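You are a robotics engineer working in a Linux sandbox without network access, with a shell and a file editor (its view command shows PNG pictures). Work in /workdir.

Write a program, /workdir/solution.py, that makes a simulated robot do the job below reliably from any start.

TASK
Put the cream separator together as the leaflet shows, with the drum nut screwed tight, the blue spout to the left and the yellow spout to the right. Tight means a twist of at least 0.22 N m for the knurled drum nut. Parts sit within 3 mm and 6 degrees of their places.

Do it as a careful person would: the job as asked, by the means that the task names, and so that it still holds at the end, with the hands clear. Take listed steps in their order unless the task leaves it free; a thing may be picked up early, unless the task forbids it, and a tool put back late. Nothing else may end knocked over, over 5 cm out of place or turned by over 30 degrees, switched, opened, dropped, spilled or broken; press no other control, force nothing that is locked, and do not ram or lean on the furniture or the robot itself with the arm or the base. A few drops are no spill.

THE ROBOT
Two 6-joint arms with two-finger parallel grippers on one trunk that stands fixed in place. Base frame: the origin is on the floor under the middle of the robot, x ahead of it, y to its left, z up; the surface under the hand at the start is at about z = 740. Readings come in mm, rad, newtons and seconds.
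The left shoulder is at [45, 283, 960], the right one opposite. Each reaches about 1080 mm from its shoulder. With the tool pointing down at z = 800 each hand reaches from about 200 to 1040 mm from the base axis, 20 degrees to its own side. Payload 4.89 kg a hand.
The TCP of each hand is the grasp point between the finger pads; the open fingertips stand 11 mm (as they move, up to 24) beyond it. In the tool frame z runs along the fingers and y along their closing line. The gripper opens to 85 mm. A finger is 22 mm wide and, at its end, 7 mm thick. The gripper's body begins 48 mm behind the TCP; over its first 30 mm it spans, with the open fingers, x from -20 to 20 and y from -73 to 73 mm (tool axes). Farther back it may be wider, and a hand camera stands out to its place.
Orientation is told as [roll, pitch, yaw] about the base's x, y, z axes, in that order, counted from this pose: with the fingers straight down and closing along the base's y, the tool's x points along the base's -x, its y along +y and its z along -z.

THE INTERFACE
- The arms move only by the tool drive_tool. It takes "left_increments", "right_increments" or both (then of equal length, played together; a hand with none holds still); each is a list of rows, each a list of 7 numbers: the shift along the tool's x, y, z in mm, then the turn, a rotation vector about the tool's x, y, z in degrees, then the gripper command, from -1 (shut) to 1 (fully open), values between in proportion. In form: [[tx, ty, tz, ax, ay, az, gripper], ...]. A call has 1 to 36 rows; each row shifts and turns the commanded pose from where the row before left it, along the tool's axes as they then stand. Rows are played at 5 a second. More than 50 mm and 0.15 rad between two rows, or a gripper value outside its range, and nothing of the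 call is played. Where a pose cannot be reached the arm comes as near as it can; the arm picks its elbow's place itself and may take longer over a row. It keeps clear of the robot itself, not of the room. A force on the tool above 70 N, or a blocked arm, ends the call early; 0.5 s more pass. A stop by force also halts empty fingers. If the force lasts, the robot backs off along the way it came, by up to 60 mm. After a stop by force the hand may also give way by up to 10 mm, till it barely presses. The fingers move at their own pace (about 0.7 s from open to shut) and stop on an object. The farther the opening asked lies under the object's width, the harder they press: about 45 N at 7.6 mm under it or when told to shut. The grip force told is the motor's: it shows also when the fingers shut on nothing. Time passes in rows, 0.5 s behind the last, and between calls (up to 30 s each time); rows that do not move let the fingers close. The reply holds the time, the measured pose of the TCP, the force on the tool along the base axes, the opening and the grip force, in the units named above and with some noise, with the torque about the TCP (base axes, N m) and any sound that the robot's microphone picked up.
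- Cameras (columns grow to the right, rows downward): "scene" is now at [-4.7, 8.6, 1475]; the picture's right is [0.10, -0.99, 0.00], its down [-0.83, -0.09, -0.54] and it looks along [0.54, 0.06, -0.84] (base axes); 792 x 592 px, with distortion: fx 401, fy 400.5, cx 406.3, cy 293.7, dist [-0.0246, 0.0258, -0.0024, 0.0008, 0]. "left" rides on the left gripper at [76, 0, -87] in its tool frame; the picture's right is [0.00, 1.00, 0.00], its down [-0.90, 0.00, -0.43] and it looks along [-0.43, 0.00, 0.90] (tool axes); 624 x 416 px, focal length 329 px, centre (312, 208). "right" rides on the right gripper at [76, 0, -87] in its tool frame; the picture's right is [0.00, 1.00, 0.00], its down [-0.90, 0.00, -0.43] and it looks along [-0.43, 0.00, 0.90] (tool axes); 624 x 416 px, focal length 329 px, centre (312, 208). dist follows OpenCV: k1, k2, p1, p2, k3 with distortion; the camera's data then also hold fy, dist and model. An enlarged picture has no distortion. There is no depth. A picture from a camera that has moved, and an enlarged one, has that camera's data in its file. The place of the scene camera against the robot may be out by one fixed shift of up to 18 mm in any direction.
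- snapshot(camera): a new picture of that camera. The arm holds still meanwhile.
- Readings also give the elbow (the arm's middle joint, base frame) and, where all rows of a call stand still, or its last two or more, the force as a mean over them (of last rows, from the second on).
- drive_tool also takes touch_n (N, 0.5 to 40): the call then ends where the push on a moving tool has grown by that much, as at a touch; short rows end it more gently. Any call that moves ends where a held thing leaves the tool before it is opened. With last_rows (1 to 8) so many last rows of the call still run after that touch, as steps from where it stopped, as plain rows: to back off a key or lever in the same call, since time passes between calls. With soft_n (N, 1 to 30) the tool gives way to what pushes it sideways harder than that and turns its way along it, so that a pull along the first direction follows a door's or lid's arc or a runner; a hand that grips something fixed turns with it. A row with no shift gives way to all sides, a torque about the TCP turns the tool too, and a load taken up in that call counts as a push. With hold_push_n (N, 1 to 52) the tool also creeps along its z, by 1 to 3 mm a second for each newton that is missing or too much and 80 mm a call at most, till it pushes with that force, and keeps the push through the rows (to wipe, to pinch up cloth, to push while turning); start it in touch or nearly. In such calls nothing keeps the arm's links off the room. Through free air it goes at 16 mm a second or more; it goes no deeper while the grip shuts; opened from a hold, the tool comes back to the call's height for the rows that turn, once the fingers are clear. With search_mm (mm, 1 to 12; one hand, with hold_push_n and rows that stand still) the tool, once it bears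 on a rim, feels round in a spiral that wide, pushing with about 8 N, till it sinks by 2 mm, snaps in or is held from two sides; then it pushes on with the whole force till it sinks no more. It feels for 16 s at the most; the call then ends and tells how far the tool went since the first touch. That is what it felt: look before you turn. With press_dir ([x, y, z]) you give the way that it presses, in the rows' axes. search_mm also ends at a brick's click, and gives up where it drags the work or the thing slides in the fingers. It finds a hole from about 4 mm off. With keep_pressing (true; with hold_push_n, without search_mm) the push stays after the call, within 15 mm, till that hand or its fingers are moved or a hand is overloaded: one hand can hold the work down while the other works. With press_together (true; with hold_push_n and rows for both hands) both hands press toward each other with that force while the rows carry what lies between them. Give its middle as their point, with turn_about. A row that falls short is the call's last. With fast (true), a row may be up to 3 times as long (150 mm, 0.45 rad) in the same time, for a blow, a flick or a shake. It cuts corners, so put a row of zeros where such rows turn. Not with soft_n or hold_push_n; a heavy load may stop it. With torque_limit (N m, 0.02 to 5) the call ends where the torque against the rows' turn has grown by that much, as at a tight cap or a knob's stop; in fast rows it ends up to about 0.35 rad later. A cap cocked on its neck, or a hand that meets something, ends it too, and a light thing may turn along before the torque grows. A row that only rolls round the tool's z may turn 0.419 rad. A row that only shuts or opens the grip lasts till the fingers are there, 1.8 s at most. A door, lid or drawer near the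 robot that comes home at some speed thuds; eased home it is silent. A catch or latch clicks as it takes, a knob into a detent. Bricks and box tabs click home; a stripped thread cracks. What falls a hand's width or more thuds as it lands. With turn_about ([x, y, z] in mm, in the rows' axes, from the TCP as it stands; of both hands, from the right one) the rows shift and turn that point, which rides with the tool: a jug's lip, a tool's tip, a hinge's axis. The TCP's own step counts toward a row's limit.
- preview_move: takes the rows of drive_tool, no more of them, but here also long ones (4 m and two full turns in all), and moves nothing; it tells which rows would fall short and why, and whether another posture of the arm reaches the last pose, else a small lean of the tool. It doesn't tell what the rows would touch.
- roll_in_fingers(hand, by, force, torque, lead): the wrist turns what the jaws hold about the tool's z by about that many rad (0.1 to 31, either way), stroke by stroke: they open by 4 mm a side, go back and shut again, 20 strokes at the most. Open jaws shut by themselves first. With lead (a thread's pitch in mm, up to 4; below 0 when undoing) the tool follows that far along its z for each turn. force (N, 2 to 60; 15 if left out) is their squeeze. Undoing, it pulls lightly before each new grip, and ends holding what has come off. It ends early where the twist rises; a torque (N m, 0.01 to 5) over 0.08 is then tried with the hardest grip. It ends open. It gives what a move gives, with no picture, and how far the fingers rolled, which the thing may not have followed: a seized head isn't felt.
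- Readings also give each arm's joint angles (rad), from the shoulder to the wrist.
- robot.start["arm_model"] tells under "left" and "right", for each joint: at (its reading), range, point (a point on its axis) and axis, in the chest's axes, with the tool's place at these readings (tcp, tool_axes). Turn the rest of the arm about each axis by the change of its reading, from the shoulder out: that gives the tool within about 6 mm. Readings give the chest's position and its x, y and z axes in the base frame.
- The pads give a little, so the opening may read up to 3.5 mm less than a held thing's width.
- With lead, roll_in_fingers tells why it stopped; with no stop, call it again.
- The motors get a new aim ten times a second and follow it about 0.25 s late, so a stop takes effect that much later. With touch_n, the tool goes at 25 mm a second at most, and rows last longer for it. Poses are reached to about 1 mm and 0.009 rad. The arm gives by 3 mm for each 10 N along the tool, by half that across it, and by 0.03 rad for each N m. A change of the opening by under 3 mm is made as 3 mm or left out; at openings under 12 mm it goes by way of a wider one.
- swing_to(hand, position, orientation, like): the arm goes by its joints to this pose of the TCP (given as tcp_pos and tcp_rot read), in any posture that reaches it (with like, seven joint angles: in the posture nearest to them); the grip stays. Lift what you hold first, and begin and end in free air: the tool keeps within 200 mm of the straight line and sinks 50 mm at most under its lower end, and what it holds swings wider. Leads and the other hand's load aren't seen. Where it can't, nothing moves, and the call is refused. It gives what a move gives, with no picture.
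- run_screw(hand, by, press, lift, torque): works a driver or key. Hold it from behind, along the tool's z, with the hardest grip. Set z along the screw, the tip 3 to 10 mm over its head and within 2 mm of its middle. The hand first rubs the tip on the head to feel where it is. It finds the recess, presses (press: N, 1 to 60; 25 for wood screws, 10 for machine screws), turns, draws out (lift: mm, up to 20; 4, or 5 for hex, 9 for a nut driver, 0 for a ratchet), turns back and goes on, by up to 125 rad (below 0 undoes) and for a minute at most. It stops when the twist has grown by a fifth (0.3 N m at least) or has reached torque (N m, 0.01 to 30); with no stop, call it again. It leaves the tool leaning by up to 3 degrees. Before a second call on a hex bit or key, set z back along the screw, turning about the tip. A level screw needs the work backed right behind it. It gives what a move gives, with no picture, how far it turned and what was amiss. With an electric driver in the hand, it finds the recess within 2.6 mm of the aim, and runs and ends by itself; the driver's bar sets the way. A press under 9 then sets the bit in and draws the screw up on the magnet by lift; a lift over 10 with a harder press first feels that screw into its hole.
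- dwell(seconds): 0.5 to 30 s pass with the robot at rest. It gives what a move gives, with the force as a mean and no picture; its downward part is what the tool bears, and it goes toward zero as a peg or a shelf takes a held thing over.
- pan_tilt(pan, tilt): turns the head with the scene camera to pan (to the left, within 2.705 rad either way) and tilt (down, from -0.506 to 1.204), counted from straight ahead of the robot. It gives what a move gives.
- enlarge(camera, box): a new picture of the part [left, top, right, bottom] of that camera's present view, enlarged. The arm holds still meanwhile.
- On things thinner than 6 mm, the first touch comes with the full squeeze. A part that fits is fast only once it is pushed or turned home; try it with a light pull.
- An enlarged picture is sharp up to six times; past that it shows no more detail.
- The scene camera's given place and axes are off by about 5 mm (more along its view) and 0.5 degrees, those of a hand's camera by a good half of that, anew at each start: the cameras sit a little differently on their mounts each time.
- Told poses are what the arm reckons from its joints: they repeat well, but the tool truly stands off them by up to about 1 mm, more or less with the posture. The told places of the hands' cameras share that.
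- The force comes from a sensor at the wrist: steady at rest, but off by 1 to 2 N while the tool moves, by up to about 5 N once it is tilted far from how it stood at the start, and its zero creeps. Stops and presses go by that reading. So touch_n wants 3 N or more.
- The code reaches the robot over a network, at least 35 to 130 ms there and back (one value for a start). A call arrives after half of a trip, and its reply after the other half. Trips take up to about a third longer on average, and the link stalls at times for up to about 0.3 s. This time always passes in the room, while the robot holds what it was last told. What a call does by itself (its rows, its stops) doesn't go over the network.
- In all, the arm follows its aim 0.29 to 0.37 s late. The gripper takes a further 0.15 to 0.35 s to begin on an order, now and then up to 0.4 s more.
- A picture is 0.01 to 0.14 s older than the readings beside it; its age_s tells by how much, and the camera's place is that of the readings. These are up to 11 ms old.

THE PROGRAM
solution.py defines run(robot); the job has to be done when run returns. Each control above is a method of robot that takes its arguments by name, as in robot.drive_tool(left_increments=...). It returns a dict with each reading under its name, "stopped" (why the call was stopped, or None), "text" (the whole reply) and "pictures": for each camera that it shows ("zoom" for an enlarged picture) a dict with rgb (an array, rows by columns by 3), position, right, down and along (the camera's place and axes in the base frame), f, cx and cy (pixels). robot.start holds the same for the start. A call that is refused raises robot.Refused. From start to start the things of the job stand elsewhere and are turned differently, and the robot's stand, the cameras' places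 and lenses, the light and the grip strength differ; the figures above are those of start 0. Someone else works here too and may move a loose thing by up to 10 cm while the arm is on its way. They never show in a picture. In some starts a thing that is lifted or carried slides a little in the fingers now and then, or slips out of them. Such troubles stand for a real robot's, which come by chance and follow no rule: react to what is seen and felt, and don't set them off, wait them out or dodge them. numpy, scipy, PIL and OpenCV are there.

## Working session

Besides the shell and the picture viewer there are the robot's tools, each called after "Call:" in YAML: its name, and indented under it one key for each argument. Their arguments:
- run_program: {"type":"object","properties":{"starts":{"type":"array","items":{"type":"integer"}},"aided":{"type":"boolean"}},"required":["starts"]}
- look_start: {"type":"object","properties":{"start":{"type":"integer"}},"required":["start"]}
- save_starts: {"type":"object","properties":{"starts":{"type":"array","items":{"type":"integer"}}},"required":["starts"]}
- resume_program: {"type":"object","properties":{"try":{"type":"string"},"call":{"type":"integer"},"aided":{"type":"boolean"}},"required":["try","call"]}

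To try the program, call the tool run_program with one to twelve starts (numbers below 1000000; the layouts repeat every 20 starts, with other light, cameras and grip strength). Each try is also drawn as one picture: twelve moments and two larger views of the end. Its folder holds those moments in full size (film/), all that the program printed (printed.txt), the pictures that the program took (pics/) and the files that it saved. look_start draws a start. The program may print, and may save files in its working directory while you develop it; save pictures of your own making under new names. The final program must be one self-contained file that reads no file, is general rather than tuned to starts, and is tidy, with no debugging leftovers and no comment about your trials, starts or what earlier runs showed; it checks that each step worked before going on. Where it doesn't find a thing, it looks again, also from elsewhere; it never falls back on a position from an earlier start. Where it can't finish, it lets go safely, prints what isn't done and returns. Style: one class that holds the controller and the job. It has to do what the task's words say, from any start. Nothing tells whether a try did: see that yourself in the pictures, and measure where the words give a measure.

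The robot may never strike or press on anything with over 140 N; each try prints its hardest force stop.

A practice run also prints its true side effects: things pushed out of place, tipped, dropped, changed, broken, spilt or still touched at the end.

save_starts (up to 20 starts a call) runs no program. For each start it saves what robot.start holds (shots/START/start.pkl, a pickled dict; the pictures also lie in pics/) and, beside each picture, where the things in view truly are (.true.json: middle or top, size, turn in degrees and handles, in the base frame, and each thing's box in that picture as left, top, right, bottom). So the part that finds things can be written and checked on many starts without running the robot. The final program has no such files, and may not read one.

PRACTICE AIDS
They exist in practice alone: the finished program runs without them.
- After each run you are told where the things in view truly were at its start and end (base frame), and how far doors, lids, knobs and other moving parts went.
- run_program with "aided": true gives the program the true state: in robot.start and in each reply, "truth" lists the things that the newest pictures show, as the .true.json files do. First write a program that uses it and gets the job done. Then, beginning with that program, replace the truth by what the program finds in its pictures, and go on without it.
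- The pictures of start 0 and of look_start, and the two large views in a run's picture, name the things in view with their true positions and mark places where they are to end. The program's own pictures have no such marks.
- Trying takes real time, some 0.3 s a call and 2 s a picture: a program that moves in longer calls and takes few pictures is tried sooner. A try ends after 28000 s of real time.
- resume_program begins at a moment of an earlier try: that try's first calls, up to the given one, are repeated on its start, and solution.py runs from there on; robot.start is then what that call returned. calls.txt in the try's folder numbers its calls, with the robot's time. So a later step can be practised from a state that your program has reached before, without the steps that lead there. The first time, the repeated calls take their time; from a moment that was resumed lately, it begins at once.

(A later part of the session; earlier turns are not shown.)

```bash
cd /workdir; cat src/g_job.py
```

```text
    # ------------------------------------------------------------------ handling

    def holding(self):
        width = self.hold.width
        return abs(self.state[self.hand + '_width'] - width) < min(3.5, width / 2)

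    def take(self, name):
        """Picks a part up to seat it; where needed it first rights it or makes room for it."""
        for _ in range(10):
            things = sorted((t for t in self.loose if t.name == name), key=self.off_axis)
            if not things:
                raise RuntimeError(f'the {name} was not found')
            middle = self.middle(things[0])
            nearest = sorted(self.loose, key=lambda other: self.distance(other, middle))
            blocking = [other for other in nearest if other.name != name][:2]
            options = ([(thing, self.plan_seating) for thing in things]
                       + [(thing, self.plan_shift) for thing in things + blocking])
            for thing, planner in options:
                way = planner(thing)
                if way:
                    break
            else:
                raise RuntimeError(f'there is no room to take the {name}')
            if self.pick(thing, way):
                if planner == self.plan_seating:
                    return
                self.set_down()
        raise RuntimeError(f'the {name} could not be gripped')

    def pick(self, thing, way):
        """Looks at a part from close by and lifts it. If that fails, it finds out where it is."""
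        hand = self.hand
        self.travel(hand, *self.approach(thing, way)[0], way.hold.opening)
        seen = self.locate(thing)
        if seen is None:
            self.search(thing)
            return False
        changed = np.linalg.norm(seen.pos - thing.pos) > 7
        thing.pos, thing.rot = seen.pos, seen.rot
        if changed:
            return False
        if not self.clasp(thing, way):
            self.search(thing)
            return False
        self.forget(thing)
        if thing.name == 'nut' and self.astray(thing):
            self.unscrew()
        self.move({hand: self.escape(self.aim[hand], way, 25)}, 15)
        return True

    def clasp(self, thing, way):
        """Goes down on a part and grips it; comes back up if it isn't between the fingers."""
        hand, poses = self.hand, self.approach(thing, way)
        pos, rot = poses[-1]
        self.hold = way.hold
        self.move({hand: poses[1:3]}, 30)
        touched = self.feel(hand, pos, rot, gentle=6)
        if self.pose(hand)[0][2] < pos[2] + 2.5:
            if touched:
                self.move({hand: [(self.aim[hand][0] + 0.7 * UP, rot)]})
            held = self.in_tool(thing, self.pose(hand))
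            if self.gauge(held, NEAR).match > 0.35:
                self.grip(hand, 0)
                if self.holding():
                    held.pos[1] = way.hold.pos[1]
                    self.load = held
                    return True
                self.grip(hand, way.hold.opening)
        self.move({hand: poses[2::-1]}, 30)
        return False

    def gauge(self, held, *plays):
        """A part's pose in the tool frame from a picture, with as many plays as it takes."""
        view = self.look_at(self.carried(held, self.pose(self.hand)), 8)
        tips = view.tool[0] + self.tip(self.hold.width) * view.tool[1][:, 2], view.tool[1]
        best = Record(**vars(self.carried(held, view.tool)), match=-1)
        for play in plays:
            seen = self.fit(held.name, [view], best.pos, best.rot, play, tips, not self.hold.usual)
            best = seen if seen.match > best.match + 0.05 else best
            if best.match > 0.85:
                break
        rot = self.aligned(best, view, 15) if PARTS[held.name].bar and self.hold.usual else None
        if rot is not None and self.between(rot, best.rot) > 1.2:
            best.rot = rot
        return Record(**vars(self.in_tool(best, view.tool)), match=best.match)

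    def lower(self):
        """Carries the held part over the separator and feels it down onto its seat."""
        hand, name, hold = self.hand, self.load.name, self.hold
        firm = (1, 0.6, 1, 0, 0, 0) if hold.usual and not hold.side else (1.5, 1, 1.5, 2.5, 2.5, 2)
        slid = np.add(firm, (2, 0, 3, 1, 4, 0))
        rise = self.top() + 16 - self.seats(name)[0].pos[2]
        release = self.onto_seat(hand, self.load, hold, self.yaw(self.aim[hand][1]))
        if release is None:
            raise RuntimeError(f'there is no room to seat the {name}')
        pos, rot = release
        self.travel(hand, pos + rise * UP, rot)
        for twist in (0, 0, 1.5, -1.5, 3, -3) if name == 'base' else (0, 0, 0):
            held = self.gauge(self.load, firm, slid, slid + (0, 0, 5, 0, 0, 0), slid)
            if not self.holding() or held.match < 0.3:
                raise RuntimeError(f'the {name} has slipped')
            self.load = held
            pos, rot = min((self.holding_at(held, seat) for seat in self.seats(name)),
                           key=lambda pose: abs(self.yaw(pose[1]) - self.yaw(rot)))
            rot = self.turn('z', twist) @ rot
            self.move({hand: [(pos + (rise - 8) * UP, rot)]})
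            # The palm meets the spindle before the lowest discs are down; they slide the rest.
            end = max(pos[2], self.top() - 48) if name == 'disc' else pos[2]
            touched = self.feel(hand, np.r_[pos[:2], end - 7], rot, gentle=16,
                                soft_n=2.5 + self.lean(rot @ TOOL_DOWN) / 8)
            spare = {'seal': 7, 'nut': NUT_TRAVEL + 2}.get(name, 3)
            if not self.holding() or touched and self.pose(hand)[0][2] < end + spare:
                return
            self.move({hand: [(pos + rise * UP, rot)]}, 15)
        raise RuntimeError(f'the {name} does not go onto its seat')

    def roll(self, **arguments):
        stopped = self.call('roll_in_fingers', hand=self.hand, force=15, **arguments)['stopped']
        self.aim[self.hand] = self.pose(self.hand)
        return stopped or ''

    def tighten(self):
        """Screws the nut down until it resists with the torque asked."""
        for _ in range(4):
            stopped = self.roll(by=9.0, torque=NUT_TORQUE, lead=2.0)
            if stopped:
                break
        self.tight = 'torque asked' in stopped

    def unscrew(self):
        self.tight = False
        self.roll(by=-25.0, lead=-2.0)
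        if not self.holding():
            raise RuntimeError('the nut does not come off')

    def let_go(self):
        """Opens the fingers and draws them out and up."""
        hand, part = self.hand, self.carried(self.load, self.aim[self.hand])
        self.load = None
        if self.hold.side:
            # A thin wall is flung aside by fingers that open at once from their full squeeze.
            self.grip(hand, self.hold.width - 0.8)
            self.grip(hand, self.hold.width + 2.4)
        self.grip(hand, self.hold.release)
        pos, rot = self.aim[hand]
        out = rot @ self.hold.entry
        slow = self.path(self.aim[hand], [(pos + out * 10 / np.linalg.norm(out), rot)], 5)
        pos = pos + out
        height = max(self.top(), part.pos[2] + max(self.size(part.name)), pos[2] - 20) + 40
        self.move({hand: slow + [(pos, rot), (np.r_[pos[:2], height], rot)]}, 25)

    def set_down(self):
        """Leaves the held part on a free spot of the table."""
        hand = self.hand
        release = self.onto_table(hand, self.load, self.hold, self.yaw(self.aim[hand][1]))
        if release is None:
            raise RuntimeError(f'there is no room to put the {self.load.name} down')
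        pos, rot = release
        self.travel(hand, pos + 25 * UP, rot)
        self.feel(hand, pos - 6 * UP, rot, gentle=16)
        part = self.carried(self.load, self.pose(hand))
        self.let_go()
        if self.lean(part.rot) < 70:
            part.pos[2], part.rot = TABLE, self.turn('z', self.heading(part.rot))
        self.loose.append(part)

    def empty_hand(self):
        """Ends a grip safely, wherever it stands."""
        if self.load and self.holding():
            try:
                if not self.landing(self.hold):
                    raise RuntimeError(f'the {self.load.name} cannot be stood on the table')
                self.set_down()
            except RuntimeError:
                if self.load and self.holding():
                    pos, rot = self.aim[self.hand]
                    self.feel(self.hand, np.r_[pos[:2], TABLE], rot)
        if self.load:
            self.let_go()

    # ------------------------------------------------------------------ checking

    def inspect(self, name, yaw):
        """A part's pose on the separator, from a picture taken above it, or None."""
        seat = self.seats(name)[0]
        radius, height = self.size(name)
        above = max(self.top(), seat.pos[2] + height) + 40 + 1.1 * radius
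        self.use(self.hand)
        self.travel(self.hand, np.r_[seat.pos[:2], above], self.tool(yaw), 85)
        view = self.look_at(seat, 12)
        close = (1.5, 1.5, 1.5, 1.5, 1.5, 0)
        seen = self.fit(name, [view], seat.pos, seat.rot, close)
        wide = self.fit(name, [view], seat.pos + 3 * UP, seat.rot, (4, 4, 5, 6, 6, 0),
                        windows=(6.0, 4.0, 2.0, 1.2, 0.8))
        seen = wide if wide.match > seen.match + 0.08 else seen
        least = SEATS[name].shows
        if name == self.stack[-1].name:
            below = self.fit(name, [view], seat.pos - DISC_PITCH * UP, LEVEL, close)
            least = max(least, below.match)
        steel = PARTS[name].tints[0][2] == 'steel'
        if seen.match * (1 if steel else self.likeness(name, view, seen.pos, seen.rot)) < least:
            return None
        askew = 0
        if PARTS[name].bar:
            rot = self.aligned(seen, view)
            seen.rot = seen.rot if rot is None else rot
            period = 180 if name == 'base' else 360
            askew = 90 if rot is None else self.between(rot, seat.rot, period)
        off, seen.off = seen.pos - seat.pos, seen.pos[:2] - self.axis[self.hand]
        seen.seated = (np.hypot(*off[:2]) < (5 if name == 'float' else 2.7) and abs(off[2]) < 2.7
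                       and askew < 3.5 and self.lean(seen.rot) < SEATS[name].lean
                       and (name != 'nut' or self.tight))
        return seen

    def confirm(self, name):
        """Looks for a part on its seat, also from other sides, and notes it if it is there."""
        first = 0 if 'spout' in name else np.clip(self.yaw(self.aim[self.hand][1]), -45, 45)
        sightings = []
        for yaw in (first, first + 70, first - 70):
            seen = self.inspect(name, yaw)
            if seen and seen.seated and all(seen.match > s.match - 0.1 for s in sightings):
                seen.pos[2] = self.seats(name)[0].pos[2]
                self.stack.append(seen)
                return True
            sightings += [seen] if seen else []
        if len(sightings) > 1:
            self.loose.append(max(sightings, key=lambda seen: seen.match))
        return False

    # ------------------------------------------------------------------ the job

    def face_motor(self):
        """Turns the motor's label to the front, pushing its lugs round with open fingers."""
        hand, motor = self.hand, self.stack[0]
        for _ in range(5):
            facing = self.heading(motor.rot)
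            angle = self.wrap(-90 - facing)
            if abs(angle) < 3.5:
                return
            sense = np.sign(angle)
            sweep = angle + 17 * sense
            first = self.wrap(facing + 90 - 35 * sense + sweep / 2, 180) - sweep / 2
            pos = motor.pos + (SEATS['base'].height + 0.7 + self.tip(73)) * UP
            self.travel(hand, pos + 50 * UP, self.tool(first), 73)
            self.feel(hand, pos, self.tool(first), gentle=8)
            seen = self.fit('motor', [self.look(hand)], motor.pos, LEVEL, (1.5, 1.5, 1, 0, 0, 0))
            if seen.match > 0.3 and self.pose(hand)[0][2] < pos[2] + 3:
                pos = np.r_[pos[:2], self.aim[hand][0][2]]
                yaws = np.r_[np.linspace(first, first + sweep, int(abs(sweep) / 5) + 2),
                             first + sweep - 5 * sense * np.arange(4)]
                self.drive({hand: [(pos, self.tool(yaw)) for yaw in yaws]})
                facing += angle
            self.move({hand: [(pos + 50 * UP, self.aim[hand][1])]}, 20)
            self.measure_motor(facing)
        raise RuntimeError('the motor could not be turned to the front')

    def prepare(self):
        """Finds the motor and the parts, and turns the motor to the front."""
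        for shift in SURVEY_SHIFTS:
            try:
                self.take_stock(self.find_motor(shift))
                return self.face_motor()
            except RuntimeError as error:
                print(f'Trouble: {error}.')
        raise RuntimeError('the motor could not be made ready')

    def install(self, name):
        """Fits a part and checks that it sits in its place."""
        self.take(name)
        self.lower()
        if name == 'nut':
            self.tighten()
        self.let_go()
        if not self.confirm(name):
            raise RuntimeError(f'the {name} is not on its seat')

    def recover(self):
        """After a mishap, finds out anew where the parts are and how far the separator stands."""
        self.empty_hand()
        built, self.mistaken = len(self.stack), []
        self.take_stock()
        if len(self.stack) > built or any(map(self.astray, self.loose)):
            return
        if built == 1:
            self.measure_motor(self.heading(self.stack[0].rot))
            self.face_motor()
        elif not self.confirm(self.stack.pop().name):
            self.take_stock()

    def build(self):
        """Fits all parts in the leaflet's order; what goes wrong is put right and tried again."""
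        self.prepare()
        mishaps = []
        while self.to_fit():
            try:
                if mishaps and not mishaps[-1].mended:
                    self.recover()
                    mishaps[-1].mended = True
                else:
                    self.install(self.to_fit()[0])
            except RuntimeError as error:
                print(f'Trouble: {error}.')
                mishaps.append(Record(step=len(self.stack), mended=False))
                if len(mishaps) > 12 or sum(m.step == len(self.stack) for m in mishaps) > 4:
                    raise

    def assemble(self):
        try:
            self.build()
            print('The separator is assembled.')
        except Exception as error:
            print(f'Stopped: {error}. Not fitted: {", ".join(self.to_fit())}.')
        try:
            self.empty_hand()
            for hand in SIDE:
                self.park(hand)
        except RuntimeError as error:
            print(f'The hands could not be drawn back: {error}.')


def run(robot):
    SeparatorJob(robot).assemble()
```

```bash
cd /workdir; cat src/c_vision.py src/d_scene.py
```

```text
    # ------------------------------------------------------------------ geometry

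    @staticmethod
    def turn(axis, angle):
        return Rotation.from_euler(axis, angle, degrees=True).as_matrix()

    @staticmethod
    def wrap(angle, period=360):
        return (angle + period / 2) % period - period / 2

    @staticmethod
    def heading(rot):
        return np.degrees(np.arctan2(rot[1, 0], rot[0, 0]))

    @staticmethod
    def lean(rot):
        return np.degrees(np.arccos(np.clip(rot[2, 2], -1, 1)))

    @staticmethod
    def circle(radius, height, angles):
        """Points round a part's axis; the arguments broadcast against each other."""
        radius, height, angles = np.broadcast_arrays(radius, height, np.radians(angles))
        return np.stack([radius * np.cos(angles), radius * np.sin(angles), height], -1)

    @staticmethod
    def tip(width):
        """How far the fingertips stand beyond the TCP at an opening."""
        return np.sqrt(57.5 ** 2 - (width / 2 - 5.5) ** 2) - 33

    def tool(self, yaw=0.0, tilt=0.0):
        """Orientation of a tool that points down; tilt leans the fingers away from the camera."""
        return self.turn('z', yaw) @ self.turn('y', -tilt) @ TOOL_DOWN

    @staticmethod
    def size(name):
        """A part's radius and height."""
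        return np.max(PARTS[name].body, 0)

    def middle(self, thing):
        return thing.pos + thing.rot[:, 2] * self.size(thing.name)[1] / 2

    def bottom(self, thing):
        """The height of a part's lowest point."""
        return TABLE + self.over_table(self.surface(thing))

    def finger_boxes(self, width):
        """One finger as boxes (x, y and z ranges in the tool frame); the other mirrors it."""
        gap, tip = width / 2, self.tip(width)
        return [((-11, 11), (gap, gap + 7.5), (tip - 12, tip)),
                ((-11, 11), (gap, gap + 14), (tip - 38, tip - 12)),
                ((-14, 14), (gap + 3, gap + 32), (tip - 56, tip - 38)),
                ((-19, 19), (min(gap + 3, 14), 62 + gap / 4), (-85, tip - 56))]

    # ------------------------------------------------------------------ pictures

    def make_view(self, hand, picture, tcp, width):
        """A picture with its camera's corrected place; what the fingers hide is blanked."""
        left, _, right = np.linalg.svd(np.array([picture[k] for k in ('right', 'down', 'along')]).T)
        tool = left @ right @ CAMERA_AXES.T
        view = Record(hand=hand, image=picture['rgb'].astype(np.float32), f=picture['f'],
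                      centre=np.array([picture['cx'], picture['cy']]), tool=(tcp, tool))
        self.mount(view, self.offsets[hand])
        hidden = np.zeros(view.image.shape[:2], np.uint8)
        for box in self.finger_boxes(width):
            corners = np.stack(np.meshgrid(*box), -1).reshape(-1, 3)
            for side in (1, -1):
                outline = self.project(view, tcp + (corners * [1, side, 1]) @ tool.T)
                cv2.fillConvexPoly(hidden, cv2.convexHull(outline.astype(np.int32)), 1)
        margin = 1 + 2 * int(view.f / 160)
        view.image[cv2.dilate(hidden, np.ones((margin, margin), np.uint8)) > 0] = np.nan
        return view

    @staticmethod
    def mount(view, offset):
        """Corrects a view for how its camera sits on the hand (shift in mm, turn in mrad)."""
        tcp, tool = view.tool
        view.origin = tcp + tool @ (CAMERA_PLACE + offset[:3])
        view.axes = tool @ CAMERA_AXES @ Rotation.from_rotvec(offset[3:] * 1e-3).as_matrix()

    @staticmethod
    def project(view, points):
        local = (points - view.origin) @ view.axes
        return local[..., :2] / np.maximum(local[..., 2:], 5) * view.f + view.centre

    def sample(self, view, points, image=None):
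        """Colours at a 2-D array of points; NaN where the view doesn't show them."""
        pixels = (self.project(view, points) - 0.5).astype(np.float32)
        return cv2.remap(view.image if image is None else image, pixels, None, cv2.INTER_LINEAR,
                         borderValue=(np.nan,) * 3)

    @staticmethod
    @cache
    def field(name):
        """The signed distance from a part's half section, at 4 cells a mm from 60 mm below it."""
        section = np.zeros((960, 620), np.uint8)
        cv2.fillPoly(section, [np.int32((np.array(PARTS[name].body) + [0, 60]) * 4)], 1)
        return np.float32(distance_transform_edt(1 - section) - distance_transform_edt(section)) / 4

    def outside(self, name, points):
        """How far points in a part's frame lie outside its body."""
        radius, height = np.hypot(points[..., 0], points[..., 1]), points[..., 2] + 60
        column, row = np.minimum(radius, 154), np.clip(height, 0, 239)
        return (self.field(name)[(row * 4).astype(int), (column * 4).astype(int)]
                + np.hypot(radius - column, height - row))

    def exposed(self, name, points, eye):
        """Which points of a part its own body doesn't hide from an eye; all in the part's frame."""
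        rays = eye - points
        rays /= np.linalg.norm(rays, axis=-1, keepdims=True)
        steps = np.arange(1.5, min(2 * self.size(name).max(), 130), dtype=np.float32)[:, None]
        path = np.float32(points[..., None, :]) + np.float32(rays[..., None, :]) * steps
        return self.outside(name, path).min(-1) > -0.4

    # ------------------------------------------------------------------ finding parts

    def candidates(self, name, view, pos, rot, reach, step, count=1):
        """The places in the plane of a part's foot where its rings match a picture best."""
        scale = view.f / np.linalg.norm(pos - view.origin)
        image = cv2.GaussianBlur(view.image, (0, 0), max(0.4 * step * scale, 0.5))
        half = int(reach / step)
        match = seen = 0
        for height in {z for _, z in PARTS[name].rings}:
            radii = [r / step for r, z in PARTS[name].rings if z == height]
            rim = int(max(radii)) + 2
            line = np.arange(-half - rim, half + rim + 1) * step
            plane = np.stack(np.broadcast_arrays(line[None], line[:, None], height), -1)
            patch = self.sample(view, pos + plane @ rot.T, image)
            gy, gx = np.gradient(patch, axis=(0, 1))
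            xx, yy, xy = (gx * gx).sum(-1), (gy * gy).sum(-1), (gx * gy).sum(-1)
            power = xx + yy + 40
            y, x = np.mgrid[-rim:rim + 1, -rim:rim + 1]
            ring = sum(np.clip(1 - abs(np.hypot(x, y) - r), 0, 1) / (2 * np.pi * r) for r in radii)
            twice = 2 * np.arctan2(y, x)
            along, across, valid = (
                cv2.filter2D(np.nan_to_num(field).astype(np.float32), -1,
                             (ring * kernel).astype(np.float32))[rim:-rim, rim:-rim]
                for field, kernel in (((xx - yy) / power, np.cos(twice)),
                                      (2 * xy / power, np.sin(twice)), (np.isfinite(power), 1)))
            match, seen = match + along + across, seen + valid
        match = match / np.maximum(seen, 0.6 * len(PARTS[name].rings)) / PARTS[name].plain
        rows, columns = np.nonzero(match == maximum_filter(match, int(15 / step)))
        best = np.argsort(-match[rows, columns])[:count]
        return [(match[i, j], pos + rot @ [(j - half) * step, (i - half) * step, 0])
                for i, j in zip(rows[best], columns[best])]

    def outline(self, name, eye, whole):
        """The curves of a part that show as edges: points, tangents and which of them an eye sees.

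        These are the rings of an upright part, or else (whole) all its corners and both flanks.
        """
        body = np.array(PARTS[name].body)
        rings = body[body[:, 0] > 0] if whole else np.array(PARTS[name].rings)
        angles = np.arange(0, 360, 3.0)
        points = self.circle(rings[:, :1], rings[:, 1:], angles)
        tangents = self.circle(1, 0 * rings[:, 1:], angles + 90)
        real = np.ones(points.shape[:2], bool)
        if whole:
            sides = np.roll(body, -1, 0) - body
            lengths = np.linalg.norm(sides, axis=1) * (sides[:, 1] > 0)
            ends = np.r_[0, np.cumsum(lengths)]
            marks = (np.arange(120) + 0.5) / 120 * ends[-1]
            side = np.searchsorted(ends, marks) - 1
            share = (marks - ends[side]) / lengths[side]
            radius, height = (body[side] + sides[side] * share[:, None]).T
            slope = sides[side, 0] / sides[side, 1]
            cosine = (radius + slope * (eye[2] - height)) / np.hypot(*eye[:2])
            flank = np.arccos(cosine.clip(-1, 1))
            angles = np.degrees(np.arctan2(eye[1], eye[0]) + [[1], [-1]] * flank)
            points = np.vstack([points, self.circle(radius, height, angles)])
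            tangents = np.vstack([tangents, self.circle(slope, 1, angles)])
            real = np.vstack([real, [abs(cosine) < 1] * 2])
        return points, tangents, real & self.exposed(name, points, eye)

    def edges(self, name, view, pos, rot, window, whole=False):
        """The edges in a picture that lie within a window (mm) of a part's outline."""
        points, tangents, shown = self.outline(name, (view.origin - pos) @ rot, whole)
        pixels = self.project(view, pos + points @ rot.T)
        tangent = self.project(view, pos + (points + 0.01 * tangents) @ rot.T) - pixels
        normal = tangent[..., ::-1] * [1, -1] / (np.linalg.norm(tangent, axis=-1)[..., None] + 1e-9)
        scale = view.f / np.maximum((pos + points @ rot.T - view.origin) @ view.axes[:, 2], 5)
        pitch = np.maximum(window * scale, 1.2) / 10
        steps = np.arange(-16, 17)
        probes = pixels[:, :, None] + normal[:, :, None] * (pitch[..., None] * steps)[..., None]
        colours = cv2.remap(view.image, (probes - 0.5).astype(np.float32).reshape(-1, 33, 2), None,
                            cv2.INTER_LINEAR, borderValue=(np.nan,) * 3).reshape(-1, 120, 33, 3)
        slope = gaussian_filter(colours, (0, 0.7, 1.5, 0), order=(0, 0, 1, 0), truncate=3,
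                                mode=('nearest', 'wrap', 'nearest', 'nearest'))[:, :, 5:-5]
        slope = np.linalg.norm(slope, axis=-1) / pitch[..., None]
        shown &= np.isfinite(slope).all(-1)
        slope = np.nan_to_num(slope)
        peaks = (slope[..., 1:-1] > slope[..., :-2]) & (slope[..., 1:-1] >= slope[..., 2:])
        merit = peaks * np.sqrt(slope[..., 1:-1]) * np.exp(-(steps[6:-6] / 12) ** 2)
        best = merit.argmax(-1)[..., None]
        before, peak, after = (np.take_along_axis(slope, best + k, -1)[..., 0] for k in range(3))
        shift = best[..., 0] - 10 + (after - before) / (2 * (2 * peak - before - after) + 1e-9)
        found = shown & peaks.any(-1) & (peak > 1.5)
        return Record(view=view, points=points[found], normal=normal[found], scale=scale[found],
                      pixels=(pixels + normal * (pitch * shift)[..., None])[found],
                      weight=np.sqrt(peak / (peak + 8))[found], shown=shown.sum(), total=shown.size)

    def misfit(self, edges, pos, rot):
        """How far (mm) each edge lies from its ring."""
        gaps = self.project(edges.view, pos + edges.points @ rot.T) - edges.pixels
        return (gaps * edges.normal).sum(-1) / edges.scale

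    def agreement(self, name, view, pos, rot, whole):
        """Near 1 where the visible outline of a part has a picture's edges right on it."""
        found = self.edges(name, view, pos, rot, 1.2, whole)
        hits = found.weight @ (abs(self.misfit(found, pos, rot)) < 0.2 + 0.4 / found.scale)
        if whole:
            return hits / max(found.shown, 150) / 0.75
        return hits / max(found.shown, found.total / 4) / PARTS[name].plain

    def fit(self, name, views, pos, rot, play, frame=None, whole=False, windows=(2.0, 1.2, 0.8)):
        """Fits a part's outline to pictures, and tells how well it matches them.

        play: how far the pose may be off, as shifts and turns in frame, which is a pose too.
        """
        play = np.array(play, float)
        pivot, axes = frame or (pos, LEVEL)

        def moved(change):
            change = change * play
            spin = Rotation.from_rotvec(np.radians(axes @ change[3:])).as_matrix()
            return pivot + spin @ (pos - pivot) + axes @ change[:3], spin @ rot

        def residuals(change):
            pose = moved(change)
            gaps = np.concatenate([self.misfit(e, *pose) * e.weight for e in found]) / (window / 6)
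            return np.concatenate([np.sign(gaps) * np.sqrt(np.log1p(gaps ** 2)), 3 * change])

        fits, loose = [], np.eye(6)[(play > 0.6 * windows[0]) & (len(views) == 1)]
        for change in [np.zeros(6)] + [sign * axis for axis in loose for sign in (1, -1)]:
            for window in windows:
                found = [self.edges(name, view, *moved(change), window, whole) for view in views]
                change = least_squares(residuals, change, x_scale=1 / np.maximum(play, 0.1),
                                       max_nfev=15).x
            seen = Record(name=name)
            seen.pos, seen.rot = moved(change)
            seen.match = (np.mean([self.agreement(name, view, seen.pos, seen.rot, whole)
                                   for view in views]) - 0.01 * change @ change)
            fits.append(seen)
            if seen.match > 0.85:
                break
        return max(fits, key=lambda seen: seen.match)

    def tint_match(self, colours, hand, colour):
        """0 to 1: how much pixels look like a named colour."""
        ratio = np.log((colours + 5) / (self.cloth[hand] + 5))
        look = np.stack([ratio.mean(-1), ratio[..., 0] - ratio[..., 1],
                         ratio[..., 2] - ratio[..., 1]], -1)
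        usual, spread = COLOURS[colour]
        return 1 / (1 + ((((look - usual) / spread) ** 2).sum(-1) / 6) ** 2)

    def likeness(self, name, view, pos, rot=LEVEL):
        """0 to 1: how well the colours in a picture go with a part at this pose."""
        eye, shares = (view.origin - pos) @ rot, []
        for radius, height, colour in PARTS[name].tints:
            points = self.circle(radius, height, np.arange(0, 360, 10.0))
            colours = self.sample(view, (pos + points @ rot.T)[None])[0]
            shown = np.isfinite(colours[:, 0]) & self.exposed(name, points, eye)
            if shown.sum() > 4:
                shares.append(np.median(self.tint_match(colours[shown], view.hand, colour)))
        return np.mean(shares) if shares else 0.0

    def aligned(self, thing, view, span=180):
        """A part's rotation with its x along the tube, lugs or notches that a picture shows.

        span: how far that may be from the present x. Within a small span, one notch is enough.
        """
        angles = np.arange(0, 360, 0.5)
        eye, contrast = (view.origin - thing.pos) @ thing.rot, []
        for radius, height, half in PARTS[thing.name].bar:
            across = np.degrees(half * np.linspace(-1.9, 1.9, 20) / radius)
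            points = self.circle(radius, height, angles[:, None] + across)
            colours = self.sample(view, thing.pos + points @ thing.rot.T)
            one = colours[:, 5:8].mean(1) - colours[:, 2:5].mean(1)
            other = colours[:, 12:15].mean(1) - colours[:, 15:18].mean(1)
            bar = np.sqrt(np.maximum((one * other).sum(-1), 0))
            if 'spout' in thing.name:
                bar *= self.tint_match(colours[:, 6:14].mean(1), view.hand, thing.name.split()[0])
            contrast.append(np.nan_to_num(bar) * self.exposed(thing.name, points[:, 10] + UP, eye))
        contrast = gaussian_filter1d(np.mean(contrast, 0), 1.5, mode='wrap')
        ends = [0] if 'spout' in thing.name else [0, 360]
        joint = sum(np.sqrt(np.roll(maximum_filter(contrast, 7, mode='wrap'), end)) for end in ends)
        joint = gaussian_filter1d(joint, 3, mode='wrap') * (abs(self.wrap(angles)) <= span)
        near = joint.argmax() + np.arange(-12, 13)
        peaks = [contrast[(near + end) % 720] for end in ends]
        if span < 90:
            peaks = [peak for peak in peaks if peak.max() >= 0.4 * np.max(peaks)]
        if min(map(max, peaks)) < 6:
            return None
        peaks = [np.maximum(peak - 0.5 * peak.max(), 0) for peak in peaks]
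        return thing.rot @ self.turn('z', np.mean([peak @ near / peak.sum() / 2 for peak in peaks]))

    def along_tube(self, spout, views):
        """A spout's rotation by the first view that shows its tube."""
        turns = (self.aligned(spout, view) for view in views)
        return next((rot for rot in turns if rot is not None), spout.rot)

    def label_side(self, motor, views):
        """The motor's rotation with its y pointing away from the green label."""
        greens = []
        for middle in (-90, 90):
            points = self.circle(np.array([[75.5], [73], [70.5]]), np.array([[28], [38], [48]]),
                                 middle + np.arange(-20, 21, 2.0))
            shares = []
            for view in views:
                eye = (view.origin - motor.pos) @ motor.rot
                colours = self.sample(view, motor.pos + points @ motor.rot.T)
                shown = np.isfinite(colours[..., 0]) & self.exposed('motor', points, eye)
                shares += list(self.tint_match(colours[shown], view.hand, 'green'))
            greens.append(np.mean(shares) if len(shares) > 20 else 0.15)
        return motor.rot if greens[0] > greens[1] else motor.rot @ self.turn('z', 180)

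    def conflicts(self, name, pos, view, others):
        """Whether a part seen at pos would stand in another one or be hidden by it."""
        radius, height = self.size(name)
        top = pos + height * UP
        for other in others:
            other_radius, other_height = self.size(other.name)
            if np.linalg.norm((other.pos - pos)[:2]) < 0.7 * (radius + other_radius):
                return True
            rise = max(other.pos[2] + other_height - top[2], 0) / (view.origin[2] - top[2])
            sight = top + (view.origin - top) * np.linspace(0, rise, 20)[:, None]
            if np.linalg.norm((sight - other.pos)[:, :2], axis=1).min() < other_radius:
                return True
        return False

    def identify(self, views, names, known):
        """Finds the named parts upright on the table in survey pictures, away from known things."""
        ranked, found = [], []
        for name in dict.fromkeys(names):
            options = []
            for view in views:
                below = np.r_[view.origin[:2] + [30, 0], TABLE + PARTS[name].rests[0]]
                for score, pos in self.candidates(name, view, below, LEVEL, 310, 1.5, 16):
                    options.append((score * self.likeness(name, view, pos), pos, view))
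            for score, pos, view in options:
                second = [s for s, p, v in options if v is not view and np.linalg.norm(p - pos) < 7]
                ranked.append((score + 0.25 * min(max(second, default=0), score), name, pos, view))
        # The stopper's head looks like the hole in any disc, so it comes last.
        ranked.sort(key=lambda option: (option[1] == 'stopper', -option[0]))
        for score, name, pos, view in ranked:
            wanted = score > 0.62 and sum(thing.name == name for thing in found) < names.count(name)
            mistaken = any(thing.name == name and np.linalg.norm(thing.pos - pos) < 10
                           for thing in self.mistaken)
            if wanted and not mistaken and not self.conflicts(name, pos, view, known + found):
                thing = Record(name=name, pos=pos, rot=LEVEL, match=score)
                if 'spout' in name:
                    thing.rot = self.along_tube(thing, [view] + views)
                found.append(thing)
        return found

    @staticmethod
    def table_grid(xs, ys):
        return np.stack(np.broadcast_arrays(xs[:, None], ys[None], TABLE), -1)

    @staticmethod
    def largest(mask, kernel):
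        """The largest patch of a mask, without its thin parts."""
        patches, _ = label(cv2.morphologyEx(np.uint8(mask), cv2.MORPH_OPEN, np.ones(kernel)))
        return patches == 1 + np.bincount(patches.ravel(), minlength=2)[1:].argmax()

    def trace_table(self, views):
        """The table's front, back, right and left edge."""
        xs, ys = np.arange(100, 1100, 5.0), np.arange(-900, 1000, 5.0)
        colours = [np.nan_to_num(self.sample(view, self.table_grid(xs, ys))) for view in views]
        cloth = np.any([self.tint_match(seen, view.hand, 'cloth') > 0.5
                        for seen, view in zip(colours, views)], 0)
        top = self.largest(cloth, (7, 7))
        xs, ys = xs[top.sum(1) > 20], ys[top.sum(0) > 20]
        if len(xs) < 80 or len(ys) < 160:
            raise RuntimeError('the table was not found')
        return xs[0], xs[-1], ys[0], ys[-1]

    def trace_leaflet(self, views):
        """The front, right and left end of the leaflet: its foot is a long, sharp step to white."""
        xs, ys = np.arange(600, 880, 2.0), np.arange(-650, 750, 5.0)
        plane = self.table_grid(xs, ys)
        light = np.log([self.sample(view, plane).mean(-1) + 5 for view in views])
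        steps = light[:, 4:] - light[:, :-4]
        step = np.nansum(steps, 0) / np.maximum(np.isfinite(steps).sum(0), 1)
        rows, columns = np.nonzero(self.largest(maximum_filter(step, (3, 1)) > 0.25, (1, 15)))
        if len(rows) == 0 or np.ptp(ys[columns]) < 300:
            return self.leaflet
        return xs[rows.min()] + 10, ys[columns.min()] - 8, ys[columns.max()] + 8

    def suspects(self, name, views):
        """Spots on the table where pictures show something that no known thing accounts for."""
        front, back, right, left = self.edges_of_table
        plane = self.table_grid(np.arange(front + 20, back - 15, 4.0),
                                np.arange(right + 15, left - 12, 4.0))
        shapes = [self.surface(thing)[:, :3] for thing in self.stack + self.loose]
        shapes += [self.circle(62, TABLE, np.arange(0, 360, 20)) + [x, y, 0] for x, y in self.board]
        if self.leaflet:
            foot, *ends = self.leaflet
            shapes.append(np.array([(foot + x, y, TABLE + z) for y in ends
                                    for x, z in ((-15, 0), (55, 270), (190, 0))]))
        busy = seen = 0
        for view in views:
            known = np.zeros(view.image.shape[:2], np.uint8)
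            for shape in shapes:
                cv2.fillConvexPoly(known, cv2.convexHull(np.int32(self.project(view, shape))), 1)
            image = cv2.GaussianBlur(view.image, (0, 0), 0.8)
            slopes = np.gradient(np.log(image + 20), axis=(0, 1))
            slope = np.sqrt(np.square(slopes).sum((0, -1)))
            tint = self.tint_match(np.nan_to_num(image), view.hand, PARTS[name].tints[0][2])
            marks = np.float32(np.clip(slope / 0.06 - 0.5, 0, 1) * (0.3 + tint))
            marks[cv2.dilate(known, np.ones((13, 13))) > 0] = np.nan
            marks = self.sample(view, plane, cv2.blur(marks, (3, 3)))
            busy, seen = busy + np.nan_to_num(marks), seen + np.isfinite(marks)
        busy = gaussian_filter(busy / np.maximum(seen, 1), max(self.size(name)) / 12 + 2)
        peaks = (busy == maximum_filter(busy, 25)) & (busy > 0.02)
        return plane[peaks][np.argsort(-busy[peaks])[:4]]

    def matcher(self, name, view, point, places):
        """A function that rates, for a part's rotation, each of the places for its middle."""
        shrink = max(max(self.size(name)) / 45, 0.8) * view.f / np.linalg.norm(point - view.origin)
        image = cv2.resize(view.image, None, fx=1 / shrink, fy=1 / shrink,
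                           interpolation=cv2.INTER_AREA)
        gy, gx = np.nan_to_num(np.gradient(image, axis=(0, 1)))
        xx, yy, xy = (gx * gx).sum(-1), (gy * gy).sum(-1), (gx * gy).sum(-1)
        directions = (xx - yy + 2j * xy) / (xx + yy + 40)
        known = np.zeros(directions.shape, np.uint8)
        for thing in self.stack + self.loose:
            eye = (view.origin - thing.pos) @ thing.rot
            points, _, shown = self.outline(thing.name, eye, False)
            for pixel in self.project(view, thing.pos + points[shown] @ thing.rot.T) / shrink:
                cv2.circle(known, np.int32(pixel), 1, 1, -1)
        directions[known > 0] *= 0.3
        spectrum = np.fft.fft2(gaussian_filter(directions, 1.0))

        def cells(pixels):
            return tuple((np.round(pixels / shrink).astype(int) % spectrum.shape[::-1]).T[::-1])

        def rate(rot):
            pos = point - rot[:, 2] * self.size(name)[1] / 2
            points, tangents, shown = self.outline(name, (view.origin - pos) @ rot, True)
            pixels, ahead = (self.project(view, pos + curve[shown] @ rot.T)
                             for curve in (points, points + 0.01 * tangents))
            pattern = np.zeros(spectrum.shape, complex)
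            pattern[cells(pixels - shrink / 2)] = -np.exp(2j * np.angle((ahead - pixels) @ [1, 1j]))
            match = np.fft.ifft2(spectrum * np.conj(np.fft.fft2(pattern))).real
            return match[shifts] / max(np.count_nonzero(pattern), 1) ** 0.7

        shifts = cells(self.project(view, places) - self.project(view, point))
        return rate

    def scan(self, name, views, point, reach):
        """The poses near a point in which a part, whichever way up, matches pictures best."""
        lines = [np.arange(-half, half, max(max(self.size(name)) / 40, 1.5)) for half in reach]
        places = point + np.stack(np.meshgrid(*lines), -1).reshape(-1, 3)
        matchers = [self.matcher(name, view, point, places) for view in views]
        options, best = [], []
        for lean in range(0, 181, 12):
            for bearing in np.linspace(0, 360, int(30 * np.sin(np.radians(lean))) + 1, False):
                rot = self.turn('z', bearing) @ self.turn('y', lean)
                option = Record(name=name, pos=-rot[:, 2] * self.size(name)[1] / 2, rot=rot)
                above = places[:, 2] + self.bottom(option) > TABLE - 4
                match = sum(rate(rot) for rate in matchers) * above
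                option.pos, option.match = option.pos + places[match.argmax()], match.max()
                options.append(option)
        for option in sorted(options, key=lambda option: -option.match):
            if all(option.rot[:, 2] @ other.rot[:, 2] < 0.94 for other in best):
                best.append(option)
        return best[:6]

    def overlaps(self, thing):
        """Whether a part at this pose would be a known thing over again, or stick in one."""
        points = self.surface(thing)[:, :3]
        gaps = np.min([self.distance(other, points) for other in self.stack + self.loose], 0)
        sunk = self.bottom(thing) < TABLE - 5
        return sunk or np.median(gaps) < 1.2 or np.percentile(gaps, 10) < -2

    def recognise(self, name, views, point):
        """The pose of a part that lies anyhow near a point, from close pictures, or None."""
        point = self.middle(self.scan(name, views, point, (45, 45, 30))[0])
        fits = []
        for seen in self.scan(name, views, point, (25, 25, 20)):
            for play, windows in ((6, (5.0, 3.0, 2.0)), (2, (2.0, 1.2, 0.8))):
                seen = self.fit(name, views, seen.pos, seen.rot, [play] * 6,
                                (self.middle(seen), LEVEL), True, windows)
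            fits += [seen] if seen.match > 0.55 and not self.overlaps(seen) else []
        if not fits:
            return None
        seen = max(fits, key=lambda seen: seen.match)
        if name in ('nut', 'seal') and self.lean(seen.rot) > 100:
            seen.pos, seen.rot = 2 * self.middle(seen) - seen.pos, seen.rot @ self.turn('x', 180)
        if 'spout' in name:
            seen.rot = self.along_tube(seen, views)
        if self.bottom(seen) < TABLE + 1.5:
            seen.pos[2] += TABLE - self.bottom(seen)
        return seen

    def calibrate(self, views, pos):
        """Finds how a hand's camera sits, and the motor's place, from views of the motor."""
        places = [self.candidates('motor', view, pos, LEVEL, 25, 0.8)[0][1] for view in views]
        state = np.r_[np.zeros(6), pos[:2]]

        def residuals(state):
            for view in views:
                self.mount(view, state[:6])
            gaps = [self.misfit(e, np.r_[state[6:], TABLE], LEVEL) * e.weight for e in found]
            return np.concatenate(gaps + [state[:6] * 0.1])

        for softness in (1.0, 0.3, 0.2):
            places = [self.fit('motor', [view], place, LEVEL, (3, 3, 3, 0, 0, 0)).pos
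                      for view, place in zip(views, places)]
            found = [self.edges('motor', v, place, LEVEL, 1.0) for v, place in zip(views, places)]
            state = least_squares(residuals, state, loss='soft_l1', f_scale=softness).x
            places = [np.r_[state[6:], TABLE]] * len(views)
        return state[:6], places[0], np.median(abs(residuals(state)))

    def table_colour(self, views):
        plane = self.table_grid(np.arange(290, 660, 5.0), np.arange(-450, 620, 5.0))
        return np.nanmedian([self.sample(view, plane) for view in views], (0, 1, 2))
```

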